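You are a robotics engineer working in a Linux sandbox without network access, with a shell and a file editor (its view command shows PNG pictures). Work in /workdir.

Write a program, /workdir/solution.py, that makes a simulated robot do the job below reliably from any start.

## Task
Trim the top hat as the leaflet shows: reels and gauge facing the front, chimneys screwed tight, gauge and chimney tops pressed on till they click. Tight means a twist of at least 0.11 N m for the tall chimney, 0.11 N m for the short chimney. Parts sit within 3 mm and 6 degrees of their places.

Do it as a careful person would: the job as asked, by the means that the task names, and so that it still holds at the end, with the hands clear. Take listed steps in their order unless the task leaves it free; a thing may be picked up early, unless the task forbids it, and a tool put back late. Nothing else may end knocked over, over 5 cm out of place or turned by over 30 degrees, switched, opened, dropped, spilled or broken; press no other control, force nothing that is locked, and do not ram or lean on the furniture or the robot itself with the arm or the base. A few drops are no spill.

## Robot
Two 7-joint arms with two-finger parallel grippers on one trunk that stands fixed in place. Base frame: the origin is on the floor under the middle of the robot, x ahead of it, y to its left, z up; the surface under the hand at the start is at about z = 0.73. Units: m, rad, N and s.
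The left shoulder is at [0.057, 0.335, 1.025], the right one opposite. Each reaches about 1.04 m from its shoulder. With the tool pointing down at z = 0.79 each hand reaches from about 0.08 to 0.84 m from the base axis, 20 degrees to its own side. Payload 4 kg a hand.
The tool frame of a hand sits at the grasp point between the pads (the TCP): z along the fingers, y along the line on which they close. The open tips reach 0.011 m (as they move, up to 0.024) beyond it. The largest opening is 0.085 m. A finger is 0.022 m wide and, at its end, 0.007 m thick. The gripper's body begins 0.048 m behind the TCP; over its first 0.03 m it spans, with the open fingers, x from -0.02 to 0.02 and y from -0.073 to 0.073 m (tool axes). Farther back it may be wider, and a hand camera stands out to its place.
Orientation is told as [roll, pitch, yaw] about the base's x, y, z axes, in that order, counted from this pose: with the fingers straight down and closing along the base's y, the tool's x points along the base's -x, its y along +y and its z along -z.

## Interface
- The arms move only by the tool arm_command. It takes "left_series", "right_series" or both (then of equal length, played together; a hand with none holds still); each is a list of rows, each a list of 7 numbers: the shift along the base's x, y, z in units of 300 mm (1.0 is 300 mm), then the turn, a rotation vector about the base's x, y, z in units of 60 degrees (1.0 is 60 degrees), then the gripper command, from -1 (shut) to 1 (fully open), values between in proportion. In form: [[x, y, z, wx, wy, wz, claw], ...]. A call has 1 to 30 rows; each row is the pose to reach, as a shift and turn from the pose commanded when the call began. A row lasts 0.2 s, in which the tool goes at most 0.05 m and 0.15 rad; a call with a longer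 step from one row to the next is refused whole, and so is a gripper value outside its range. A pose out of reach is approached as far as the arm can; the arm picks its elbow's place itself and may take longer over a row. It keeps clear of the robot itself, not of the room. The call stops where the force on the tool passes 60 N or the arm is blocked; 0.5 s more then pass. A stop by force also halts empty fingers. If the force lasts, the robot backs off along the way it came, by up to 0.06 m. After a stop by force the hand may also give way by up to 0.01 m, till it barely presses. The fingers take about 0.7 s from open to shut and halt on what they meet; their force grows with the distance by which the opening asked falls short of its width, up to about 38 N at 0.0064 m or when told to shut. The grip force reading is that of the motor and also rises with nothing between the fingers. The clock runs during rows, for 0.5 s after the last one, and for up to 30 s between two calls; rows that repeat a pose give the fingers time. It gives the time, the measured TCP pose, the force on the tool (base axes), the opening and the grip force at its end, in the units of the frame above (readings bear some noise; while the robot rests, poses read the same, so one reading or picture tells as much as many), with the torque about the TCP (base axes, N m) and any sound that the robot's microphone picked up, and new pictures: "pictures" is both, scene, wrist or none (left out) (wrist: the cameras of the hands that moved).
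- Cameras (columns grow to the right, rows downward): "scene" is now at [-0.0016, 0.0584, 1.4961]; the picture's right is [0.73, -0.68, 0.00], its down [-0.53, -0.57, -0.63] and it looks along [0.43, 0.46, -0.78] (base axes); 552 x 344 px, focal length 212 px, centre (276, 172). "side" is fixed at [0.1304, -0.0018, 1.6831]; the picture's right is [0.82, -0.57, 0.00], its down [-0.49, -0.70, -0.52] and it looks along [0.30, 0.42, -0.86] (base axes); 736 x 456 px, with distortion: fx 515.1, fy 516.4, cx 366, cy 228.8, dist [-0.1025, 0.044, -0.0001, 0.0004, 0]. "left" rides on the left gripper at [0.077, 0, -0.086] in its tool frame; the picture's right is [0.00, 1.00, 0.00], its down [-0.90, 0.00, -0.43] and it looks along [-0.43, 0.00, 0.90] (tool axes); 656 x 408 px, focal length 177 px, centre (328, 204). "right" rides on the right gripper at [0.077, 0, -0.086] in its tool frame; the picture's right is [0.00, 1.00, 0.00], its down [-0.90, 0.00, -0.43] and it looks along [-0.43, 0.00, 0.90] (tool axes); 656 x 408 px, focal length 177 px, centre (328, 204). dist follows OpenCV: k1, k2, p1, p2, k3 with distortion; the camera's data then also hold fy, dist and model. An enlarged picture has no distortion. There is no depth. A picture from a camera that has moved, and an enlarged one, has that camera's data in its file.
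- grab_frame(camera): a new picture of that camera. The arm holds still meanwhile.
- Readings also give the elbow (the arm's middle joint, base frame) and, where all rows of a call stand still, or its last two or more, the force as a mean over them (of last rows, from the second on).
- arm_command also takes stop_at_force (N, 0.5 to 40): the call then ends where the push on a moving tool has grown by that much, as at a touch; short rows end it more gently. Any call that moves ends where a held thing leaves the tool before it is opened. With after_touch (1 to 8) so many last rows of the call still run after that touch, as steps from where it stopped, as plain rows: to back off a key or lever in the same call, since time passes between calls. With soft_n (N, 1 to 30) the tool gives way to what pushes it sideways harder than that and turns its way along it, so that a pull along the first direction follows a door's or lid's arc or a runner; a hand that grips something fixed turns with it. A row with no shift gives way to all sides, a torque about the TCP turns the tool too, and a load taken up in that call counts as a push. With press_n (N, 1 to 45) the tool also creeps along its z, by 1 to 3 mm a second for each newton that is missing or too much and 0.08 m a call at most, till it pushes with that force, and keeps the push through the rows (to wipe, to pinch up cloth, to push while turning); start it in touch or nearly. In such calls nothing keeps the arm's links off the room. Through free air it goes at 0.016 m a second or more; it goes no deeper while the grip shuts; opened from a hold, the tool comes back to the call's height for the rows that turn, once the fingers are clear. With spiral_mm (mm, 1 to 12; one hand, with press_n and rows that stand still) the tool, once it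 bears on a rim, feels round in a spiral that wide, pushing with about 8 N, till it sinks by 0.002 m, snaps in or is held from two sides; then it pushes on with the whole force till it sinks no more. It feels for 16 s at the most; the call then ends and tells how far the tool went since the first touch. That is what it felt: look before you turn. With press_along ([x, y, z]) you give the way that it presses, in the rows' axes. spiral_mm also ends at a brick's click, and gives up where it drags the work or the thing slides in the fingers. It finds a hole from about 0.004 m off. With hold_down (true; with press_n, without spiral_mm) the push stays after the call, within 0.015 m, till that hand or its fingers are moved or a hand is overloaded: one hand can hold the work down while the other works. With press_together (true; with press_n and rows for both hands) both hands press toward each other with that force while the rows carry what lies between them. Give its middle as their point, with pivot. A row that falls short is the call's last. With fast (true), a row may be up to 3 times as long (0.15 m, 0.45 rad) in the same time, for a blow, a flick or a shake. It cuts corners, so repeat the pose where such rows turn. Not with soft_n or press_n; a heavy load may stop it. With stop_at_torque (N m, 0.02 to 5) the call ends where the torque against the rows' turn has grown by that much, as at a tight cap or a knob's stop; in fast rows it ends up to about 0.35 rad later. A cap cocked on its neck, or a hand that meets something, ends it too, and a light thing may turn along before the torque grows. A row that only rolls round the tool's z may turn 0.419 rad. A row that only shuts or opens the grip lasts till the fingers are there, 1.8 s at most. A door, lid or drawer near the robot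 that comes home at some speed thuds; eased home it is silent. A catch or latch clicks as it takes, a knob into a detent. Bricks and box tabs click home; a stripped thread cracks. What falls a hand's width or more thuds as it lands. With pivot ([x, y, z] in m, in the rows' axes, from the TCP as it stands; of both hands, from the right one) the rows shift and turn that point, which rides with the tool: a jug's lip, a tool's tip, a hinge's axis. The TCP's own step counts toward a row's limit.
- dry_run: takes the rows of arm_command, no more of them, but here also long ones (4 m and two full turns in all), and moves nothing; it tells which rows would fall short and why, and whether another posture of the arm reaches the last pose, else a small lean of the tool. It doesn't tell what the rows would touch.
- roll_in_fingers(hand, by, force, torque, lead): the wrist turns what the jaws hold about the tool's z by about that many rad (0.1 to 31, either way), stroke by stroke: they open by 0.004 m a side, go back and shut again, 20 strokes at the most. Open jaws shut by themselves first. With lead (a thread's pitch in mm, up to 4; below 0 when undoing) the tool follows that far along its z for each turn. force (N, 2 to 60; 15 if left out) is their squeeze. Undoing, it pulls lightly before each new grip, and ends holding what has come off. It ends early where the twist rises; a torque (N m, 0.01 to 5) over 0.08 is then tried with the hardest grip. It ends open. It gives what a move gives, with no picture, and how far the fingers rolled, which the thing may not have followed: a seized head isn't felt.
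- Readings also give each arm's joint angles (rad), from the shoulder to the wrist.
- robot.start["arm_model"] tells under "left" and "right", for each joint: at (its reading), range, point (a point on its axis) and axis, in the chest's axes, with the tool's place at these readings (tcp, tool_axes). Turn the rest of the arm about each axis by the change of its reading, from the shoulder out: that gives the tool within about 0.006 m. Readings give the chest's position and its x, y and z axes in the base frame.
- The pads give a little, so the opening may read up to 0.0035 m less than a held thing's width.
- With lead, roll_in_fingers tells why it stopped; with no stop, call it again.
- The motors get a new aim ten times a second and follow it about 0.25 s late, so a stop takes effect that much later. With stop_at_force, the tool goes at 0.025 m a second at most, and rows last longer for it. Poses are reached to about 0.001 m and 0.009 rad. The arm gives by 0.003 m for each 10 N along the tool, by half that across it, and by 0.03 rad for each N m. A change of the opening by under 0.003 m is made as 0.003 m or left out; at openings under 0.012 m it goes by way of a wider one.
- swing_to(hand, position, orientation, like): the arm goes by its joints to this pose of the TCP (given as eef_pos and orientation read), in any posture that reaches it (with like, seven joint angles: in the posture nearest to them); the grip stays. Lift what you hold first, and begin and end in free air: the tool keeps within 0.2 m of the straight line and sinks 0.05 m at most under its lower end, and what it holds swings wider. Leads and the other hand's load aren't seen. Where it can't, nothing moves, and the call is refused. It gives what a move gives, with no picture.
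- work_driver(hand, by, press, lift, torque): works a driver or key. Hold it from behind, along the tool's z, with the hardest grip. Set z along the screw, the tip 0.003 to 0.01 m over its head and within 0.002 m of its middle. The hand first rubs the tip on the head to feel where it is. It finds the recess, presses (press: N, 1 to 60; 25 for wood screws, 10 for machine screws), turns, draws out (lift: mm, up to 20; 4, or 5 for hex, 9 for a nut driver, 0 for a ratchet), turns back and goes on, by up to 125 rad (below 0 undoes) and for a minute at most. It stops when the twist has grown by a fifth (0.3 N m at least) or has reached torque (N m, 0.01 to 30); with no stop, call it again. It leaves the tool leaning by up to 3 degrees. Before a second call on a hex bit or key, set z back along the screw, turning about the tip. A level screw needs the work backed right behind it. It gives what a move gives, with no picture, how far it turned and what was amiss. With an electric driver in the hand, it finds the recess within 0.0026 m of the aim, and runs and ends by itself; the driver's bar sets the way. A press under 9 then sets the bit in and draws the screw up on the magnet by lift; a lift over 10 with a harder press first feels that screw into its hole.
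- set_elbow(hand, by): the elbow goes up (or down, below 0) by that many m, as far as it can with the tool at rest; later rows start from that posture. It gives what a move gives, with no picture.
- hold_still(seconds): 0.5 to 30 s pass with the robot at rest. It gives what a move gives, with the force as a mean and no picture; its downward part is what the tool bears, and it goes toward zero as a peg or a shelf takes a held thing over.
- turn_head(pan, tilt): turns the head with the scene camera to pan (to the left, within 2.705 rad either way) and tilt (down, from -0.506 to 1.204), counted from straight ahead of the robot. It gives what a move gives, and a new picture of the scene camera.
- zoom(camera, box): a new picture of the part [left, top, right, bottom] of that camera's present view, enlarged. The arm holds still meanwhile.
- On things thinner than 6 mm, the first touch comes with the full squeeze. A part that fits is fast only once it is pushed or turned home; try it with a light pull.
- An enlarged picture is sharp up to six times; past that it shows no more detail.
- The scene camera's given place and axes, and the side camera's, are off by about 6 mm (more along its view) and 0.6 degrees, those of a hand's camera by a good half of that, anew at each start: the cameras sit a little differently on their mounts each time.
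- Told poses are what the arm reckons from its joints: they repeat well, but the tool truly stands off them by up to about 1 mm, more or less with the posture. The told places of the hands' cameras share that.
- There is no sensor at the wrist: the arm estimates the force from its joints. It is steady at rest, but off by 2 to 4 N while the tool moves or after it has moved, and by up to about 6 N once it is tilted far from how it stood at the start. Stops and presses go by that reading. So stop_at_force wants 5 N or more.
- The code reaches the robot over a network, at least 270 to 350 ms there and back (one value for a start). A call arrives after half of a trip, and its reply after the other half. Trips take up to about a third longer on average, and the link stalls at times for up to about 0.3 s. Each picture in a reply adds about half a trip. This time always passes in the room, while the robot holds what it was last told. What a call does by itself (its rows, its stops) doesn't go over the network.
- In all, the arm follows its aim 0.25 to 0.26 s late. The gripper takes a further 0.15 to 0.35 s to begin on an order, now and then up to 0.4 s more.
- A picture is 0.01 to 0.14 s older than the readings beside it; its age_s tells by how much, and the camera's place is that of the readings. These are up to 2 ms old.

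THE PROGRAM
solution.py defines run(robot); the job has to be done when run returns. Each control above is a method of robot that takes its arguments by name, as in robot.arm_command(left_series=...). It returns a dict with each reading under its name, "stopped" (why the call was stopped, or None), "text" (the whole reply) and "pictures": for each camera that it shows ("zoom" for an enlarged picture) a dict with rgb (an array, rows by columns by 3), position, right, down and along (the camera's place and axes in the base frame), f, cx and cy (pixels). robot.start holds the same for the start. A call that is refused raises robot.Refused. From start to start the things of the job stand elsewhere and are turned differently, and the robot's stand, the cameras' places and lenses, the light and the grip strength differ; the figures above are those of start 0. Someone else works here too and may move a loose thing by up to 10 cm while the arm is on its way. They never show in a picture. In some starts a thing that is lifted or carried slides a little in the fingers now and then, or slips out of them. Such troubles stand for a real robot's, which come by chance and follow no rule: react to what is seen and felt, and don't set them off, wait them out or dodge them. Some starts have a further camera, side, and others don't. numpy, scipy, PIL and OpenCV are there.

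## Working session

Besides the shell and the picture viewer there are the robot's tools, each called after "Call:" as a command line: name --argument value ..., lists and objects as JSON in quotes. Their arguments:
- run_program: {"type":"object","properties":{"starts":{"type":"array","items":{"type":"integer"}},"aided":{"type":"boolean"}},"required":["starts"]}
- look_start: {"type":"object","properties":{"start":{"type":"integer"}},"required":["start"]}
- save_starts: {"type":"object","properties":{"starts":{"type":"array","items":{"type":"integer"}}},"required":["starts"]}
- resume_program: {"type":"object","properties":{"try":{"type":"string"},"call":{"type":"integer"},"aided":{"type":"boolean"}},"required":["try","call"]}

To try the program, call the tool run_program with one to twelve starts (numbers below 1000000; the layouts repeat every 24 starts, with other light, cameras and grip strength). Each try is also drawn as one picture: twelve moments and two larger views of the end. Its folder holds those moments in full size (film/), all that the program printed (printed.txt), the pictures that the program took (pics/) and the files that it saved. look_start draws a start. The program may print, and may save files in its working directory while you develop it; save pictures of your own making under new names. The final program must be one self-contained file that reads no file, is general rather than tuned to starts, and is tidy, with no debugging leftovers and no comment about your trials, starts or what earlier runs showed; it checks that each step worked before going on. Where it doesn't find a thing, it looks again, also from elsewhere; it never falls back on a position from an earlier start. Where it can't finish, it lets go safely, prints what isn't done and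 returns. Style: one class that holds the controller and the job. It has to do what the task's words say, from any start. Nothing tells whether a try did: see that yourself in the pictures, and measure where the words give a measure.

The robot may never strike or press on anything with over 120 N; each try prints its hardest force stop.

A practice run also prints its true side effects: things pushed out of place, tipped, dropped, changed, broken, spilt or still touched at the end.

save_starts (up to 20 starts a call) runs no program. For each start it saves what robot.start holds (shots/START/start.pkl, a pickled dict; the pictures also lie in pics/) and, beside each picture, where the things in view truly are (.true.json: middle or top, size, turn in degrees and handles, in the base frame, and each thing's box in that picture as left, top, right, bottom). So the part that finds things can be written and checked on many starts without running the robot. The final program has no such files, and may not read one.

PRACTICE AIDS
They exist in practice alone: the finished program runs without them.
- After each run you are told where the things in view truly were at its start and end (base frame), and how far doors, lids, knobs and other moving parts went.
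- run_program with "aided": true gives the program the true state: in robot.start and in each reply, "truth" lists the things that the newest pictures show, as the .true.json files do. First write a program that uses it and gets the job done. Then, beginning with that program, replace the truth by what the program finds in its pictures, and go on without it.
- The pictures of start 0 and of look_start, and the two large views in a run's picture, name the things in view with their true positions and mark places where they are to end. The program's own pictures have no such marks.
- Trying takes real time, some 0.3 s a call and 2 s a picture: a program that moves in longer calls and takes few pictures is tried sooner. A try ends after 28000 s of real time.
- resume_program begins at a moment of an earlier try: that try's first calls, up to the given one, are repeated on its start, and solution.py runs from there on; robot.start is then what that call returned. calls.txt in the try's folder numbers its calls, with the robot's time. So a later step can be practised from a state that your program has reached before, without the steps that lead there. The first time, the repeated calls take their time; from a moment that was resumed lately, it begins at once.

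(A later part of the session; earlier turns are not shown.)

```bash
cd /workdir; ls dev runs; wc -l dev/*.py; cut -c1-420 runs/017_start6/printed.txt | head -14
```

```text
dev:
a.png
b.png
bundle.py
devbase.py
e1.py
e2.py
e3.py
lib0.py
p1_geom.py
p2_solid.py
p3_motion.py
p4_see.py
p6.pkl
sheet.py
t1.py
t2.py
t3.py
t4.py
t5.py
t6.py
t7.py
t8.py
t9.py
tcommon.py
util.py
viz.py

runs:
002_start0
003_start0
004_start1
004_start4
005_start0
006_start0
007_start1
007_start11
007_start3
007_start4
007_start6
007_start8
008_start6
009_start6
010_start4
011_start4
012_start4
013_start4
014_start6
015_start6
016_start6
017_start6
   46 dev/bundle.py
   91 dev/devbase.py
   19 dev/e1.py
   32 dev/e2.py
   11 dev/e3.py
   60 dev/lib0.py
   71 dev/p1_geom.py
  140 dev/p2_solid.py
   63 dev/p3_motion.py
  104 dev/p4_see.py
   15 dev/sheet.py
   22 dev/t1.py
   17 dev/t2.py
   50 dev/t3.py
   17 dev/t4.py
   35 dev/t5.py
   35 dev/t6.py
   18 dev/t7.py
    9 dev/t8.py
   17 dev/t9.py
   14 dev/tcommon.py
   24 dev/util.py
   10 dev/viz.py
  920 total
  ! t 297.6 wall 4 p [0.465, 0.4646, 0.8648] err [0. 0. 0.] [0. 0. 0.] F [0.1, 0.5, 0.3] M [-0.04, 0.11, 0.08] w 0.0408 ff 0.0 j3,7 -2.072 3.061 spin 4.29 | left hand out of reach, approached as far as the arm can: row 15 (row 15: joint 6, 7 at its end (1 is at the shoulder); short by 0.001 m and 0.122 rad)
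da 3 tool 131.2 z 0.8654 0.0408 F 0.1 M 0.07 [0.1, 0.13, 0.05, 0.09, 0.05, 0.02, 0.08, 0.06] [] hat -90.0 plate -90.0 0.831 chim -28.0 0.834 rel 62.0 []
da -3 tool 155.1 z 0.8646 0.0408 F 0.3 M 0.10 [0.03, 0.07, 0.08, 0.07, 0.15, 0.17, 0.13, 0.1] [] hat -90.0 plate -90.0 0.831 chim -28.0 0.834 rel 62.0 []
da 5 tool 130.7 z 0.8650 0.0281 F 6.4 M 0.07 [0.21, -0.04, 0.04, 0.18, 0.03, 0.0] ['left hand out of reach, approached as far as the arm can: row 1 (row 1: joint 6, 7 at its end (1 is at the shoulder); short by 0.002 m and 0.087 rad)'] hat -93.0 plate -93.0 0.831 chim -53.0 0.834 rel 40.0 []
da 5 tool 128.6 z 0.8648 0.0281 F 6.7 M 0.18 [0.05, 0.16, 0.03, 0.23, 0.3, 0.29] ['left hand out of reach, approached as far as the arm can: row 1 (row 1: joint 6, 7 at its end (1 is at the shoulder); short by 0.001 m and 0.087 rad)', 'left hand out of reach, approached as far as the arm can: row 1 (row 1: joint 6, 7 at its end (1 is at the shoulder); short by 0.001 m and 0.087 rad)', 'left hand out of reach, approac
da 5 tool 126.1 z 0.8646 0.0281 F 5.8 M 0.10 [0.17, 0.13, 0.15, 0.03, 0.04, 0.05] ['left hand out of reach, approached as far as the arm can: row 1 (row 1: joint 6, 7 at its end (1 is at the shoulder); short by 0.001 m and 0.087 rad)', 'left hand out of reach, approached as far as the arm can: row 1 (row 1: joint 6, 7 at its end (1 is at the shoulder); short by 0.001 m and 0.087 rad)', 'left hand out of reach, approa
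da 5 tool 123.8 z 0.8645 0.0281 F 6.1 M -0.05 [0.01, -0.05, -0.07, -0.1, -0.01, -0.07] ['left hand out of reach, approached as far as the arm can: row 1 (row 1: joint 6, 7 at its end (1 is at the shoulder); short by 0.001 m and 0.087 rad)', 'left hand out of reach, approached as far as the arm can: row 1 (row 1: joint 6, 7 at its end (1 is at the shoulder); short by 0.001 m and 0.087 rad)', 'left hand out of reach, a
da 5 tool 121.3 z 0.8645 0.0281 F 5.9 M -0.03 [-0.02, -0.16, -0.07, -0.04, -0.01, 0.14] ['left hand out of reach, approached as far as the arm can: row 1 (row 1: joint 6, 7 at its end (1 is at the shoulder); short by 0.001 m and 0.087 rad)', 'left hand out of reach, approached as far as the arm can: row 1 (row 1: joint 6, 7 at its end (1 is at the shoulder); short by 0.001 m and 0.087 rad)', 'left hand out of reach, 
da 5 tool 118.9 z 0.8652 0.0284 F 6.5 M 0.05 [0.06, 0.19, 0.14, 0.0, -0.03, -0.09] ['left hand out of reach, approached as far as the arm can: row 1 (row 1: joint 6, 7 at its end (1 is at the shoulder); short by 0.001 m and 0.087 rad)', 'left hand out of reach, approached as far as the arm can: row 1 (row 1: joint 6, 7 at its end (1 is at the shoulder); short by 0.001 m and 0.087 rad)', 'left hand out of reach, appro
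da 5 tool 116.4 z 0.8658 0.0284 F 9.7 M -0.13 [-0.11, -0.19, -0.14, -0.08, -0.12, -0.16] ['left hand out of reach, approached as far as the arm can: row 1 (row 1: joint 6, 7 at its end (1 is at the shoulder); short by 0.001 m and 0.087 rad)', 'left hand out of reach, approached as far as the arm can: row 1 (row 1: joint 6, 7 at its end (1 is at the shoulder); short by 0.001 m and 0.087 rad)', 'left hand out of reach,
da 5 tool 113.9 z 0.8650 0.0287 F 10.3 M -0.06 [0.0, -0.09, -0.13, -0.11, -0.04, 0.04] ['left hand out of reach, approached as far as the arm can: row 1 (row 1: joint 6, 7 at its end (1 is at the shoulder); short by 0.001 m and 0.087 rad)', 'left hand out of reach, approached as far as the arm can: row 1 (row 1: joint 6, 7 at its end (1 is at the shoulder); short by 0.001 m and 0.087 rad)', 'left hand out of reach, a
da 5 tool 111.2 z 0.8651 0.0287 F 10.2 M 0.01 [0.06, 0.06, 0.04, -0.04, -0.02, -0.04] ['left hand out of reach, approached as far as the arm can: row 1 (row 1: joint 6, 7 at its end (1 is at the shoulder); short by 0.001 m and 0.087 rad)', 'left hand out of reach, approached as far as the arm can: row 1 (row 1: joint 6, 7 at its end (1 is at the shoulder); short by 0.001 m and 0.087 rad)', 'left hand out of reach, ap
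da 5 tool 109.0 z 0.8664 0.0292 F 11.6 M -0.07 [-0.08, -0.06, -0.01, -0.04, -0.13, -0.08] ['left hand out of reach, approached as far as the arm can: row 1 (row 1: joint 6, 7 at its end (1 is at the shoulder); short by 0.001 m and 0.087 rad)', 'left hand out of reach, approached as far as the arm can: row 1 (row 1: joint 6, 7 at its end (1 is at the shoulder); short by 0.001 m and 0.087 rad)', 'left hand out of reach
da -3 tool 126.6 z 0.8655 0.0292 F 10.5 M 0.05 [0.15, 0.05, 0.08, -0.08, 0.11, -0.01] [] hat -114.0 plate -114.0 0.832 chim -65.0 0.835 rel 49.0 []
```

```bash
cd /workdir; cat dev/p1_geom.py dev/p2_solid.py dev/p3_motion.py
```

```text
"""Trims the top hat as its leaflet shows, with two arms and their hand cameras."""
import itertools
from types import SimpleNamespace as Record

import cv2
import numpy as np
from scipy.optimize import least_squares, linear_sum_assignment
from scipy.spatial.transform import Rotation

MM = 1e-3
DEG = np.pi / 180
X, Y, Z = np.eye(3)
FINGERS_DOWN = np.diag([-1.0, 1.0, -1.0, 1.0])


# ---------------------------------------------------------------- rigid motions (4 x 4 matrices)

def shift(*vector):
    pose = np.eye(4)
    pose[:3, 3] = np.ravel(vector)
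    return pose


def turn(rotvec, about=(0, 0, 0)):
    pose = np.eye(4)
    pose[:3, :3] = Rotation.from_rotvec(rotvec).as_matrix()
    pose[:3, 3] = about - pose[:3, :3] @ about
    return pose


def inverse(pose):
    return np.linalg.inv(pose)


def apply(pose, points):
    return np.asarray(points) @ pose[:3, :3].T + pose[:3, 3]


def unit(vector):
    return vector / (np.linalg.norm(vector, axis=-1, keepdims=True) + 1e-12)


def wrap(angle):
    return (angle + np.pi) % (2 * np.pi) - np.pi


def heading(pose):
    return np.arctan2(pose[1, 0], pose[0, 0])


def tilt(pose):
    return np.arccos(np.clip(pose[2, 2], -1, 1))


def flat_pose(x, y, z, yaw=0.0):
    return shift(x, y, z) @ turn(Z * yaw)


def difference(start, end):
    """Shift and rotation vector, in the base's axes, that lead from one pose to another."""
    return end[:3, 3] - start[:3, 3], Rotation.from_matrix(end[:3, :3] @ start[:3, :3].T).as_rotvec()


def nudge(pose, step):
    """The pose shifted by step[:3] and turned about its own origin by step[3:]."""
    return shift(step[:3]) @ turn(step[3:], pose[:3, 3]) @ pose


def between(start, end, share):
    return nudge(start, np.concatenate(difference(start, end)) * share)


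# ---------------------------------------------------------------- solids (made in mm, kept in m)

def rod(radius, z0, z1, stuff, top=None, bore=0.0, at=np.eye(4), rims="both"):
    """A cylinder, cone or tube round the z axis of `at`; `rims` names the ends that show an edge."""
    top = radius if top is None else top
    return Record(round=True, at=at, z=(z0 * MM, z1 * MM), r=(radius * MM, top * MM), bore=bore * MM,
                  stuff=stuff, rims=rims, middle=apply(at, Z * (z0 + z1) / 2 * MM),
                  size=np.hypot(max(radius, top), (z1 - z0) / 2) * MM)


def slab(outline, z0, z1, stuff, at=np.eye(4)):
    """A prism on a convex outline, given counter-clockwise."""
    corners = np.array(outline) * MM
    sides = unit(np.roll(corners, -1, 0) - corners)
    normals = np.column_stack([sides[:, 1], -sides[:, 0]])
    middle = corners.mean(0)
    return Record(round=False, at=at, z=(z0 * MM, z1 * MM), corners=corners, normals=normals,
                  offsets=np.sum(normals * corners, 1), stuff=stuff, rims="both",
                  middle=apply(at, [*middle, (z0 + z1) / 2 * MM]),
                  size=np.hypot(np.linalg.norm(corners - middle, axis=1).max(), (z1 - z0) / 2 * MM))


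def box(xs, ys, zs, stuff=None, at=np.eye(4)):
    return slab([(xs[0], ys[0]), (xs[1], ys[0]), (xs[1], ys[1]), (xs[0], ys[1])], *zs, stuff, at)


def placed(solids, pose):
    return [Record(**{**vars(s), "at": pose @ s.at, "middle": apply(pose, s.middle)}) for s in solids]


def local(solid, points):
    return (points - solid.at[:3, 3]) @ solid.at[:3, :3]


def distance(solid, points):
    """How far points are outside a solid; below zero inside it."""
    q = local(solid, points)
    (z0, z1), z = solid.z, q[..., 2]
    if solid.round:
        radial = np.hypot(q[..., 0], q[..., 1])
        wall = radial - np.interp(z, solid.z, solid.r)
        side = np.maximum(wall, solid.bore - radial) if solid.bore else wall
    else:
        side = np.max(q[..., :2] @ solid.normals.T - solid.offsets, -1)
    end = np.maximum(z0 - z, z - z1)
    return np.hypot(np.maximum(side, 0), np.maximum(end, 0)) + np.minimum(np.maximum(side, end), 0)


def hidden(solids, points, eye, skin=0.15 * MM):
    """Which points have one of the solids between them and the eye."""
    result = np.zeros(len(points), bool)
    sight = unit(points - eye)
    for solid in solids:
        near = np.linalg.norm(np.cross(solid.middle - eye, sight), axis=1) < solid.size
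        index = np.flatnonzero(near & ~result)
        if not len(index):
            continue
        start = local(solid, points[index])
        ray = local(solid, eye) - start + 1e-12
        ends = (np.array([[solid.z[0] + skin], [solid.z[1] - skin]]) - start[:, 2]) / ray[:, 2]
        enter, leave = np.maximum(ends.min(0), 0), np.minimum(ends.max(0), 1)
        if solid.round:
            slope = (solid.r[1] - solid.r[0]) / (solid.z[1] - solid.z[0])
            wall, growth = solid.r[0] - skin + slope * (start[:, 2] - solid.z[0]), slope * ray[:, 2]
            square = np.sum(ray[:, :2] ** 2, 1) - growth ** 2 + 1e-15
            closest = (wall * growth - np.sum(start[:, :2] * ray[:, :2], 1)) / square
            t = np.array([enter, leave, np.clip(closest, enter, np.maximum(enter, leave))])
            radial = np.hypot(start[:, 0] + t * ray[:, 0], start[:, 1] + t * ray[:, 1])
            hit = np.any(radial < wall + t * growth, 0) & (radial.max(0) > solid.bore + skin * bool(solid.bore))
        else:
            rate = ray[:, :2] @ solid.normals.T
            t = (solid.offsets - skin - start[:, :2] @ solid.normals.T) / rate
            enter = np.maximum(enter, np.where(rate < 0, t, 0).max(1))
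            leave = np.minimum(leave, np.where(rate > 0, t, 1).min(1))
            hit = True
        result[index] = hit & (enter < leave)
    return result


def circle(radius, z, spacing):
    angle = np.linspace(0, 2 * np.pi, max(8, int(2 * np.pi * radius / spacing)), endpoint=False)
    c, s = np.cos(angle), np.sin(angle)
    return np.column_stack([radius * c, radius * s, z + 0 * c]), np.column_stack([-s, c, 0 * c])


def segment(start, end, spacing):
    count = int(np.linalg.norm(end - start) / spacing + 0.5)
    share = (np.arange(count)[:, None] + 0.5) / max(count, 1)
    return start + share * (end - start), np.tile(unit(end - start), (count, 1))


def outline(solid, eye, spacing):
    """Points on a solid's rims and on its silhouette from the eye, with the direction of the edge."""
    ends = {"both": (0, 1), "foot": (0,), "top": (1,), "none": ()}[solid.rims]
    lines = [(np.zeros((0, 3)), np.zeros((0, 3)))]
    if solid.round:
        for end in ends:
            lines += [circle(r, solid.z[end], spacing) for r in (solid.r[end], solid.bore) if r]
        e = local(solid, eye)
        slope = (solid.r[1] - solid.r[0]) / (solid.z[1] - solid.z[0])
        cosine = (solid.r[0] + slope * (e[2] - solid.z[0])) / (np.hypot(e[0], e[1]) + 1e-9)
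        if abs(cosine) < 1:
            for angle in np.arctan2(e[1], e[0]) + np.arccos(cosine) * np.array([1, -1]):
                a, b = (np.array([r * np.cos(angle), r * np.sin(angle), z]) for r, z in zip(solid.r, solid.z))
                lines.append(segment(a, b, spacing))
    else:
        for a, b in zip(solid.corners, np.roll(solid.corners, -1, 0)):
            lines += [segment(np.r_[a, solid.z[end]], np.r_[b, solid.z[end]], spacing) for end in ends]
    points, directions = (np.concatenate(column) for column in zip(*lines))
    return apply(solid.at, points), directions @ solid.at[:3, :3].T


def edges(solids, eye, spacing, screens=()):
    """The edges of the solids that the eye can see past the solids themselves and the screens."""
    lines = [outline(solid, eye, spacing) for solid in solids if solid.stuff]
    points, directions = (np.concatenate(column) for column in zip(*lines))
    shown = ~hidden([*solids, *screens], points, eye)
    return points[shown], directions[shown]


def surface(solid, spacing):
    """Points spread over a solid's side and ends."""
    levels = np.linspace(*solid.z, max(2, int(np.ceil((solid.z[1] - solid.z[0]) / spacing)) + 1))
    if solid.round:
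        rings = [(np.interp(z, solid.z, solid.r), z) for z in levels]
        rings += [(r, z) for z, wall in zip(solid.z, solid.r)
                  for r in np.arange(wall - spacing, solid.bore, -spacing)]
        points = np.concatenate([circle(r, z, spacing)[0] for r, z in rings])
    else:
        corners = solid.corners
        rim = np.concatenate([np.linspace(a, b, int(np.ceil(np.linalg.norm(b - a) / spacing)), endpoint=False)
                              for a, b in zip(corners, np.roll(corners, -1, 0))])
        axes = [np.arange(low + spacing / 2, high, spacing) for low, high in zip(corners.min(0), corners.max(0))]
        face = np.stack(np.meshgrid(*axes), -1).reshape(-1, 2)
        face = face[np.max(face @ solid.normals.T - solid.offsets, 1) < 0]
        layers = [(rim, z) for z in levels] + [(face, z) for z in solid.z]
        points = np.concatenate([np.column_stack([flat, np.full(len(flat), z)]) for flat, z in layers])
    return apply(solid.at, points)


UPPER_ARM, FOREARM, WRIST = 0.4208, 0.3143, 0.3095
SHOULDERS = {"left": np.array([0.06, 0.33, 1.025]), "right": np.array([0.06, -0.33, 1.025])}
CAMERA = shift(0.077, 0, -0.086) @ turn(Y * -25.5 * DEG) @ turn(Z * 90 * DEG)


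def arm_state(hand, poses):
    """Stretch (shoulder to wrist), wrist bend and spin of the hand for tool poses, elbow up."""
    axis, side = poses[..., :3, 2], poses[..., :3, 0]
    wrist = poses[..., :3, 3] - WRIST * axis - SHOULDERS[hand]
    stretch = np.linalg.norm(wrist, axis=-1, keepdims=True)
    out = wrist / stretch
    along = np.minimum((UPPER_ARM ** 2 + stretch ** 2 - FOREARM ** 2) / (2 * stretch), UPPER_ARM)
    elbow = out * along + unit(Z - out * out[..., 2:]) * np.sqrt(UPPER_ARM ** 2 - along ** 2)
    forearm = unit(wrist - elbow)
    cosine = np.sum(forearm * axis, -1)
    outward = unit(forearm - axis * cosine[..., None])
    spin = np.arctan2(np.sum(np.cross(outward, side) * axis, -1), np.sum(outward * side, -1))
    return stretch[..., 0], np.arccos(np.clip(cosine, -1, 1)), spin


def reachable(hand, poses, spare=0.0):
    stretch, bend, spin = arm_state(hand, poses)
    return (stretch < 0.729 - spare) & (stretch > 0.26) & (bend > 0.35) & (bend < 1.95) & (abs(spin) < 2.7)


def with_spin(hand, pose, spin):
    return pose @ turn(Z * (spin - arm_state(hand, pose)[2]))


def arc(hand, start, end, spin, count):
    """Poses from start to end on which wrist, tool axis and spin all change evenly."""
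    wrists = [pose[:3, 3] - WRIST * pose[:3, 2] for pose in (start, end)]
    normal = np.cross(start[:3, 2], end[:3, 2])
    swing = unit(normal) * np.arctan2(np.linalg.norm(normal), start[:3, 2] @ end[:3, 2])
    last_spin = arm_state(hand, end)[2]
    poses = []
    for share in np.linspace(0, 1, count + 1):
        pose = turn(swing * share) @ start
        pose[:3, 3] = wrists[0] + (wrists[1] - wrists[0]) * share + WRIST * pose[:3, 2]
        poses.append(with_spin(hand, pose, spin + (last_spin - spin) * share))
    return poses


def paced(poses, speed, rate):
    """Poses 0.2 s apart along a path, at most at that speed and turning rate, easing in and out."""
    steps = [difference(a, b) for a, b in zip(poses, poses[1:])]
    cost = np.cumsum([0] + [max(np.linalg.norm(d) / speed, np.linalg.norm(w) / rate, 1e-9) / 0.2
                            for d, w in steps])
    count = int(np.ceil(cost[-1] + 1)) if cost[-1] > 0.5 else 1
    weights = np.ones(count)
    weights[[0, -1]] = 0.5
    rows = []
    for mark in np.cumsum(weights) / weights.sum() * cost[-1]:
        i = min(np.searchsorted(cost, mark), len(cost) - 1)
        rows.append(between(poses[i - 1], poses[i], (mark - cost[i - 1]) / (cost[i] - cost[i - 1])))
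    return rows


def leaning(lean, azimuth, yaw):
    """A tool orientation whose wrist leans toward the azimuth."""
    return turn(lean * np.array([-np.sin(azimuth), np.cos(azimuth), 0])) @ turn(Z * yaw) @ FINGERS_DOWN
```

```bash
cd /workdir; cat dev/p4_see.py dev/devbase.py dev/tcommon.py
```

```text
# ---------------------------------------------------------------- pictures

def make_view(picture, camera, screens=()):
    """A picture with its camera's pose and the fields that the searches read."""
    rgb = picture["rgb"].astype(np.float32)
    smooth = cv2.GaussianBlur(np.log(rgb + 30), (0, 0), 0.9)
    gx, gy = (cv2.Sobel(smooth, cv2.CV_32F, *order, scale=1 / 8) for order in ((1, 0), (0, 1)))
    xx, yy, xy = (np.sum(product, 2) for product in (gx * gx, gy * gy, gx * gy))
    noise = max(float(np.percentile(xx + yy, 40)), 2e-5)
    return Record(camera=camera, f=picture["f"], centre=np.array([picture["cx"], picture["cy"]]) - 0.5,
                  size=np.array(rgb.shape[1::-1]), colour=cv2.GaussianBlur(rgb, (0, 0), 0.9), screens=screens,
                  gradient=np.dstack([xx - yy, 2 * xy, xx + yy]), noise=noise)


def project(view, points, camera=None):
    camera = view.camera if camera is None else camera
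    q = (points - camera[:3, 3]) @ camera[:3, :3]
    return view.centre + view.f * q[..., :2] / np.maximum(q[..., 2:], 1e-3)


def inside(view, pixels, border=3):
    return np.all((pixels > border) & (pixels < view.size - 1 - border), -1)


def sample(field, pixels):
    grid = pixels.astype(np.float32).reshape(-1, pixels.shape[-2], 2)
    return cv2.remap(field, grid, None, cv2.INTER_LINEAR).reshape(*pixels.shape[:-1], -1)


def seen_edges(view, solids, pose, pitch, screens=()):
    """Visible edge points about `pitch` pixels apart, their pixels and the edges' normals there."""
    eye, solids = view.camera[:3, 3], placed(solids, pose)
    spacing = pitch * np.linalg.norm(pose[:3, 3] - eye) / view.f
    points, directions = edges(solids, eye, spacing, [*view.screens, *screens])
    pixels = project(view, points)
    tangent = unit(project(view, points + directions * 1e-4) - pixels)
    return points, pixels, tangent[:, ::-1] * (1, -1)


def doubled(normals):
    return np.column_stack([normals[:, 0] ** 2 - normals[:, 1] ** 2, 2 * normals[:, 0] * normals[:, 1]])


def match_edges(view, pixels, normals, reach):
    """For each edge point the offset along its normal of the picture's likeliest edge, and its quality."""
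    steps = np.arange(-int(2 * reach) - 2, int(2 * reach) + 3)
    g = sample(view.gradient, pixels[:, None] + steps[:, None] * normals[:, None])
    aligned = np.sum(g[..., :2] * doubled(normals)[:, None], -1)
    strength = np.sqrt(np.maximum(aligned + g[..., 2], 0))
    before, here, after = strength[:, :-2], strength[:, 1:-1], strength[:, 2:]
    quality = np.maximum(aligned / (g[..., 2] + 12 * view.noise), 0)[:, 1:-1] ** 2
    quality *= (here >= before) & (here > after)
    best = np.argmax(quality * here ** 0.3 * np.exp(-0.5 * (steps[1:-1] / reach) ** 2), 1)
    rows = np.arange(len(best))
    a, b, c = before[rows, best], here[rows, best], after[rows, best]
    return steps[1:-1][best] + np.clip(0.5 * (a - c) / (a - 2 * b + c - 1e-12), -0.5, 0.5), quality[rows, best]


def fit_edges(views, solids, model, spread, screens=(), reaches=(6, 4, 2.5, 1.5, 1.5)):
    """Finds the parameters with which the solids' edges lie on the pictures' edges.

    model(parameters) gives the solids' pose and each view's camera; `spread` is how far each
    parameter is likely to be from zero. Returns the parameters and the share of edges that fit.
    """
    spread, x = np.array(spread), np.zeros(len(spread))
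    share = 0.0
    for reach in reaches:
        pose, cameras = model(x * spread)
        matches = []
        for view, camera in zip(views, cameras):
            view = Record(**{**vars(view), "camera": camera})
            points, pixels, normals = seen_edges(view, solids, pose, 4, screens)
            keep = inside(view, pixels, 2 * reach + 3)
            if keep.sum() < 12:
                return x * spread, 0.0
            offset, quality = match_edges(view, pixels[keep], normals[keep], reach)
            goal = pixels[keep] + offset[:, None] * normals[keep]
            matches.append((apply(inverse(pose), points[keep]), goal, normals[keep], quality))
        quality = np.concatenate([match[3] for match in matches])

        def misfit(x):
            pose, cameras = model(x * spread)
            return np.concatenate([np.sum((project(view, apply(pose, points), camera) - goal) * normals, 1)
                                   for view, camera, (points, goal, normals, _) in zip(views, cameras, matches)])

        error = misfit(x)
        slope = np.column_stack([(misfit(x + 1e-3 * e) - error) * 1e3 for e in np.eye(len(x))])
        step = np.zeros(len(x))
        for _ in range(6):
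            weight = 0.15 * quality / (1 + ((error + slope @ step) / (0.6 * reach)) ** 2) ** 2
            step = -np.linalg.solve(slope.T @ (slope * weight[:, None]) + np.eye(len(x)),
                                    slope.T @ (weight * error) + x)
        x = x + step
        share = np.mean(np.sqrt(quality) * np.exp(-0.5 * (misfit(x) / 1.3) ** 2))
    return x * spread, share


def fit_pose(views, solids, pose, spread, screens=(), **options):
    """Refines a pose; `spread` is the doubt about its shift and its turn, in the views' axes."""
    cameras = [view.camera for view in views]
    step, share = fit_edges(views, solids, lambda x: (nudge(pose, x), cameras), spread, screens, **options)
    return nudge(pose, step), share


import time, pickle
class Dev:
    def __init__(self, robot):
        self.robot = robot; self.reply = robot.start; self.t0=time.time()
        self.aim = {h: self.tool(h) for h in SHOULDERS}
        self.claw = {h: -1.0 if self.reply[h+'_finger_force'] > 8 else min(1., self.reply[h+'_gripper_width']/0.0425-1) for h in SHOULDERS}
        self.shots=[]
    def call(self, name, **args):
        reply = getattr(self.robot, name)(**args)
        if "left_eef_pos" in reply: self.reply = reply
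        return reply
    def tool(self, hand):
        pose = shift(self.reply[hand + "_eef_pos"])
        pose[:3, :3] = Rotation.from_euler("xyz", self.reply[hand + "_orientation"]).as_matrix()
        return pose @ FINGERS_DOWN
    def spin(self, hand):
        spin = arm_state(hand, self.aim[hand])[2]
        joint = self.reply[hand + "_joint angles"][6] * (1 if hand == "left" else -1)
        return joint + wrap(spin - joint)
    def play(self, hand, poses, **options):
        for first in range(0, len(poses), 30):
            chunk = poses[first:first + 30]
            rows = [[*(d / 0.3), *(w / (60 * DEG)), self.claw[hand]] for d, w in (difference(self.aim[hand], p) for p in chunk)]
            reply = self.call("arm_command", **{hand + "_series": np.round(rows, 6).tolist()}, **options)
            self.aim[hand] = chunk[-1]
            if reply["stopped"] or "out of reach" in reply["text"] or "press_n" in options or "soft_n" in options:
                self.aim[hand] = self.tool(hand)
                self.rep(hand,'  !')
                return False
        return True
    def line(self, hand, goal, speed=0.2, **options):
        return self.play(hand, paced([self.aim[hand], goal], speed, 0.7), **options)
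    def go(self, hand, goal):
        return self.play(hand, paced(arc(hand, self.aim[hand], goal, self.spin(hand), 24), 0.24, 0.72))
    def grip(self, hand, width):
        self.claw[hand] = float(np.clip(width / 0.0425 - 1, -1, 1))
        self.play(hand, [self.aim[hand]])
        return self.reply[hand + "_gripper_width"]
    def zoom(self, hand, point, mag, tag=''):
        q = apply(inverse(self.tool(hand) @ CAMERA), point)
        w, h = 328 / mag, 204 / mag
        u = np.clip(328 + 177 * q[0] / q[2], w, 656 - w); v = np.clip(204 + 177 * q[1] / q[2], h, 408 - h)
        r = self.call("zoom", camera=hand, box=[float(u - w), float(v - h), float(u + w), float(v + h)])
        p = r["pictures"]["zoom"]
        self.shots.append(dict(p, tag=tag, hand=hand, tool=self.tool(hand), width=self.reply[hand+'_gripper_width'], truth=r.get('truth')))
        return r
    def save(self): pickle.dump(self.shots, open('shots.pkl','wb'))
    def truth(self, name, r=None):
        return [t for t in (r or self.robot.start)['truth'] if name in t['name']]
    def rep(self, h, tag=''):
        r = self.reply; d,w=difference(self.aim[h], self.tool(h))
        print(tag, 't', r['time'], 'wall %.0f'%(time.time()-self.t0), 'p', r[h+'_eef_pos'], 'err', np.round(d*1e3,1), np.round(w/DEG,1), 'F', r[h+'_wrist_force'], 'M', r[h+'_moment'], 'w', r[h+'_gripper_width'], 'ff', r[h+'_finger_force'], 'j3,7', r[h+'_joint angles'][2], r[h+'_joint angles'][6], 'spin %.2f'%self.spin(h), '|', ' '.join(l for l in r['text'].split('\n') if not l.startswith(('left_','right_','time','chest','head','left joints','right joints'))).replace('the commanded pose now lies on the row\'s line, as far along as the tool got','').replace('changed by as much as was asked','')[:170])
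    def hatpose(self, r=None):
        t=self.truth('felt', r)[0]
        return flat_pose(t['centre'][0], t['centre'][1], 0.739, t['yaw']*DEG)
    def view(self, hand, target, dist, lean=0., az=None, spin=0.):
        target=np.array(target)
        if az is None: az=np.arctan2(*(SHOULDERS[hand]-target)[1::-1])
        for extra in np.arange(0,70,5)*DEG:
            T=leaning(lean+extra, az, 0); cam=target-dist*T[:3,2]
            for _ in range(4):
                T[:3,3]=cam-T[:3,:3]@CAMERA[:3,3]; T=with_spin(hand,T,spin)
            if reachable(hand,T,0.005): return T
        print('no view', hand, target); return None
    def park(self, hand):
        s=SHOULDERS[hand]; self.go(hand, with_spin(hand, shift(s[0]+0.27, s[1]*1.3, 1.08) @ FINGERS_DOWN, np.clip(self.spin(hand),-2,2)))
    def eye(self, hand, target, cam, spin=None, maxlean=80):
        """tool pose with the camera at cam, seeing target"""
        target=np.array(target); cam=np.array(cam); best=None
        az0=np.arctan2(*(SHOULDERS[hand]-cam)[1::-1]); s0=self.spin(hand)
        for lean in np.arange(0,maxlean+1,10)*DEG:
          for da in ((0,) if lean==0 else (-1.2,-0.8,-0.4,0,0.4,0.8,1.2)):
            for yaw in np.arange(0,360,15)*DEG:
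                T=leaning(lean,az0+da,yaw); T[:3,3]=cam-T[:3,:3]@CAMERA[:3,3]
                if not reachable(hand,T,0.005): continue
                q=unit(apply(inverse(T@CAMERA),target)); sp=arm_state(hand,T)[2]
                ang=np.arccos(q@unit(np.array([0,-0.3,1])))
                c=ang*3+lean*0.3+abs(sp-s0)*0.15+(5 if T[2,3]<0.88 else 0)
                if best is None or c<best[0]: best=(c,T)
        return best[1] if best else None
    def look(self, hand, target, cam, mags, tag):
        T=self.eye(hand,target,cam)
        if T is None: print('no eye',tag); return
        self.go(hand,T)
        for m in np.atleast_1d(mags): self.zoom(hand,target,m,tag)
    def down(self, hand, p, yaw, lean=0):
        """vertical tool at p, closing line at yaw (or opposite), nearest spin"""
        az=np.arctan2(*(SHOULDERS[hand]-p)[1::-1])
        c=[shift(p)@leaning(lean,az,yaw-np.pi/2+k*np.pi) for k in (0,1)]
        return min(c,key=lambda T: abs(arm_state(hand,T)[2]))
def pose_of(t):
    return flat_pose(*t['centre'][:2],t['foot_top_z'][0],t['yaw']*DEG)
def tell(b,*names):
    r=b.call('grab_frame',camera='side')
    print('   truth',[(t['name'][:12],t['centre'],t['yaw'],t['tilt']) for t in r['truth'] if any(n in t['name'] for n in names)])
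    return r
def carry(b,G,Q,w,tag,force=10,hover=0.05,release=True,up=0.15):
    h='left'
    b.grip(h,w); b.go(h,shift(0,0,0.97-G[2,3])@G); b.line(h,shift(0,0,0.03)@G); b.line(h,G,0.1); b.grip(h,0); b.rep(h,tag+' grip')
    b.line(h,shift(0,0,0.04)@G,0.08); b.line(h,shift(0,0,0.99-G[2,3])@G); b.rep(h,tag+' up')
    b.go(h,shift(0,0,0.99-Q[2,3])@Q); b.line(h,shift(0,0,hover)@Q); b.zoom(h,Q[:3,3]-Z*0.02,3,tag)
    b.line(h,shift(0,0,-0.004)@Q,0.04,stop_at_force=force); print(tag,'short by',np.round(difference(Q,b.tool(h))[0]*1e3,1))
    if release:
        b.grip(h,w); b.line(h,shift(0,0,0.03)@b.aim[h],0.1); b.line(h,shift(0,0,0.97-b.aim[h][2,3])@b.aim[h])
```

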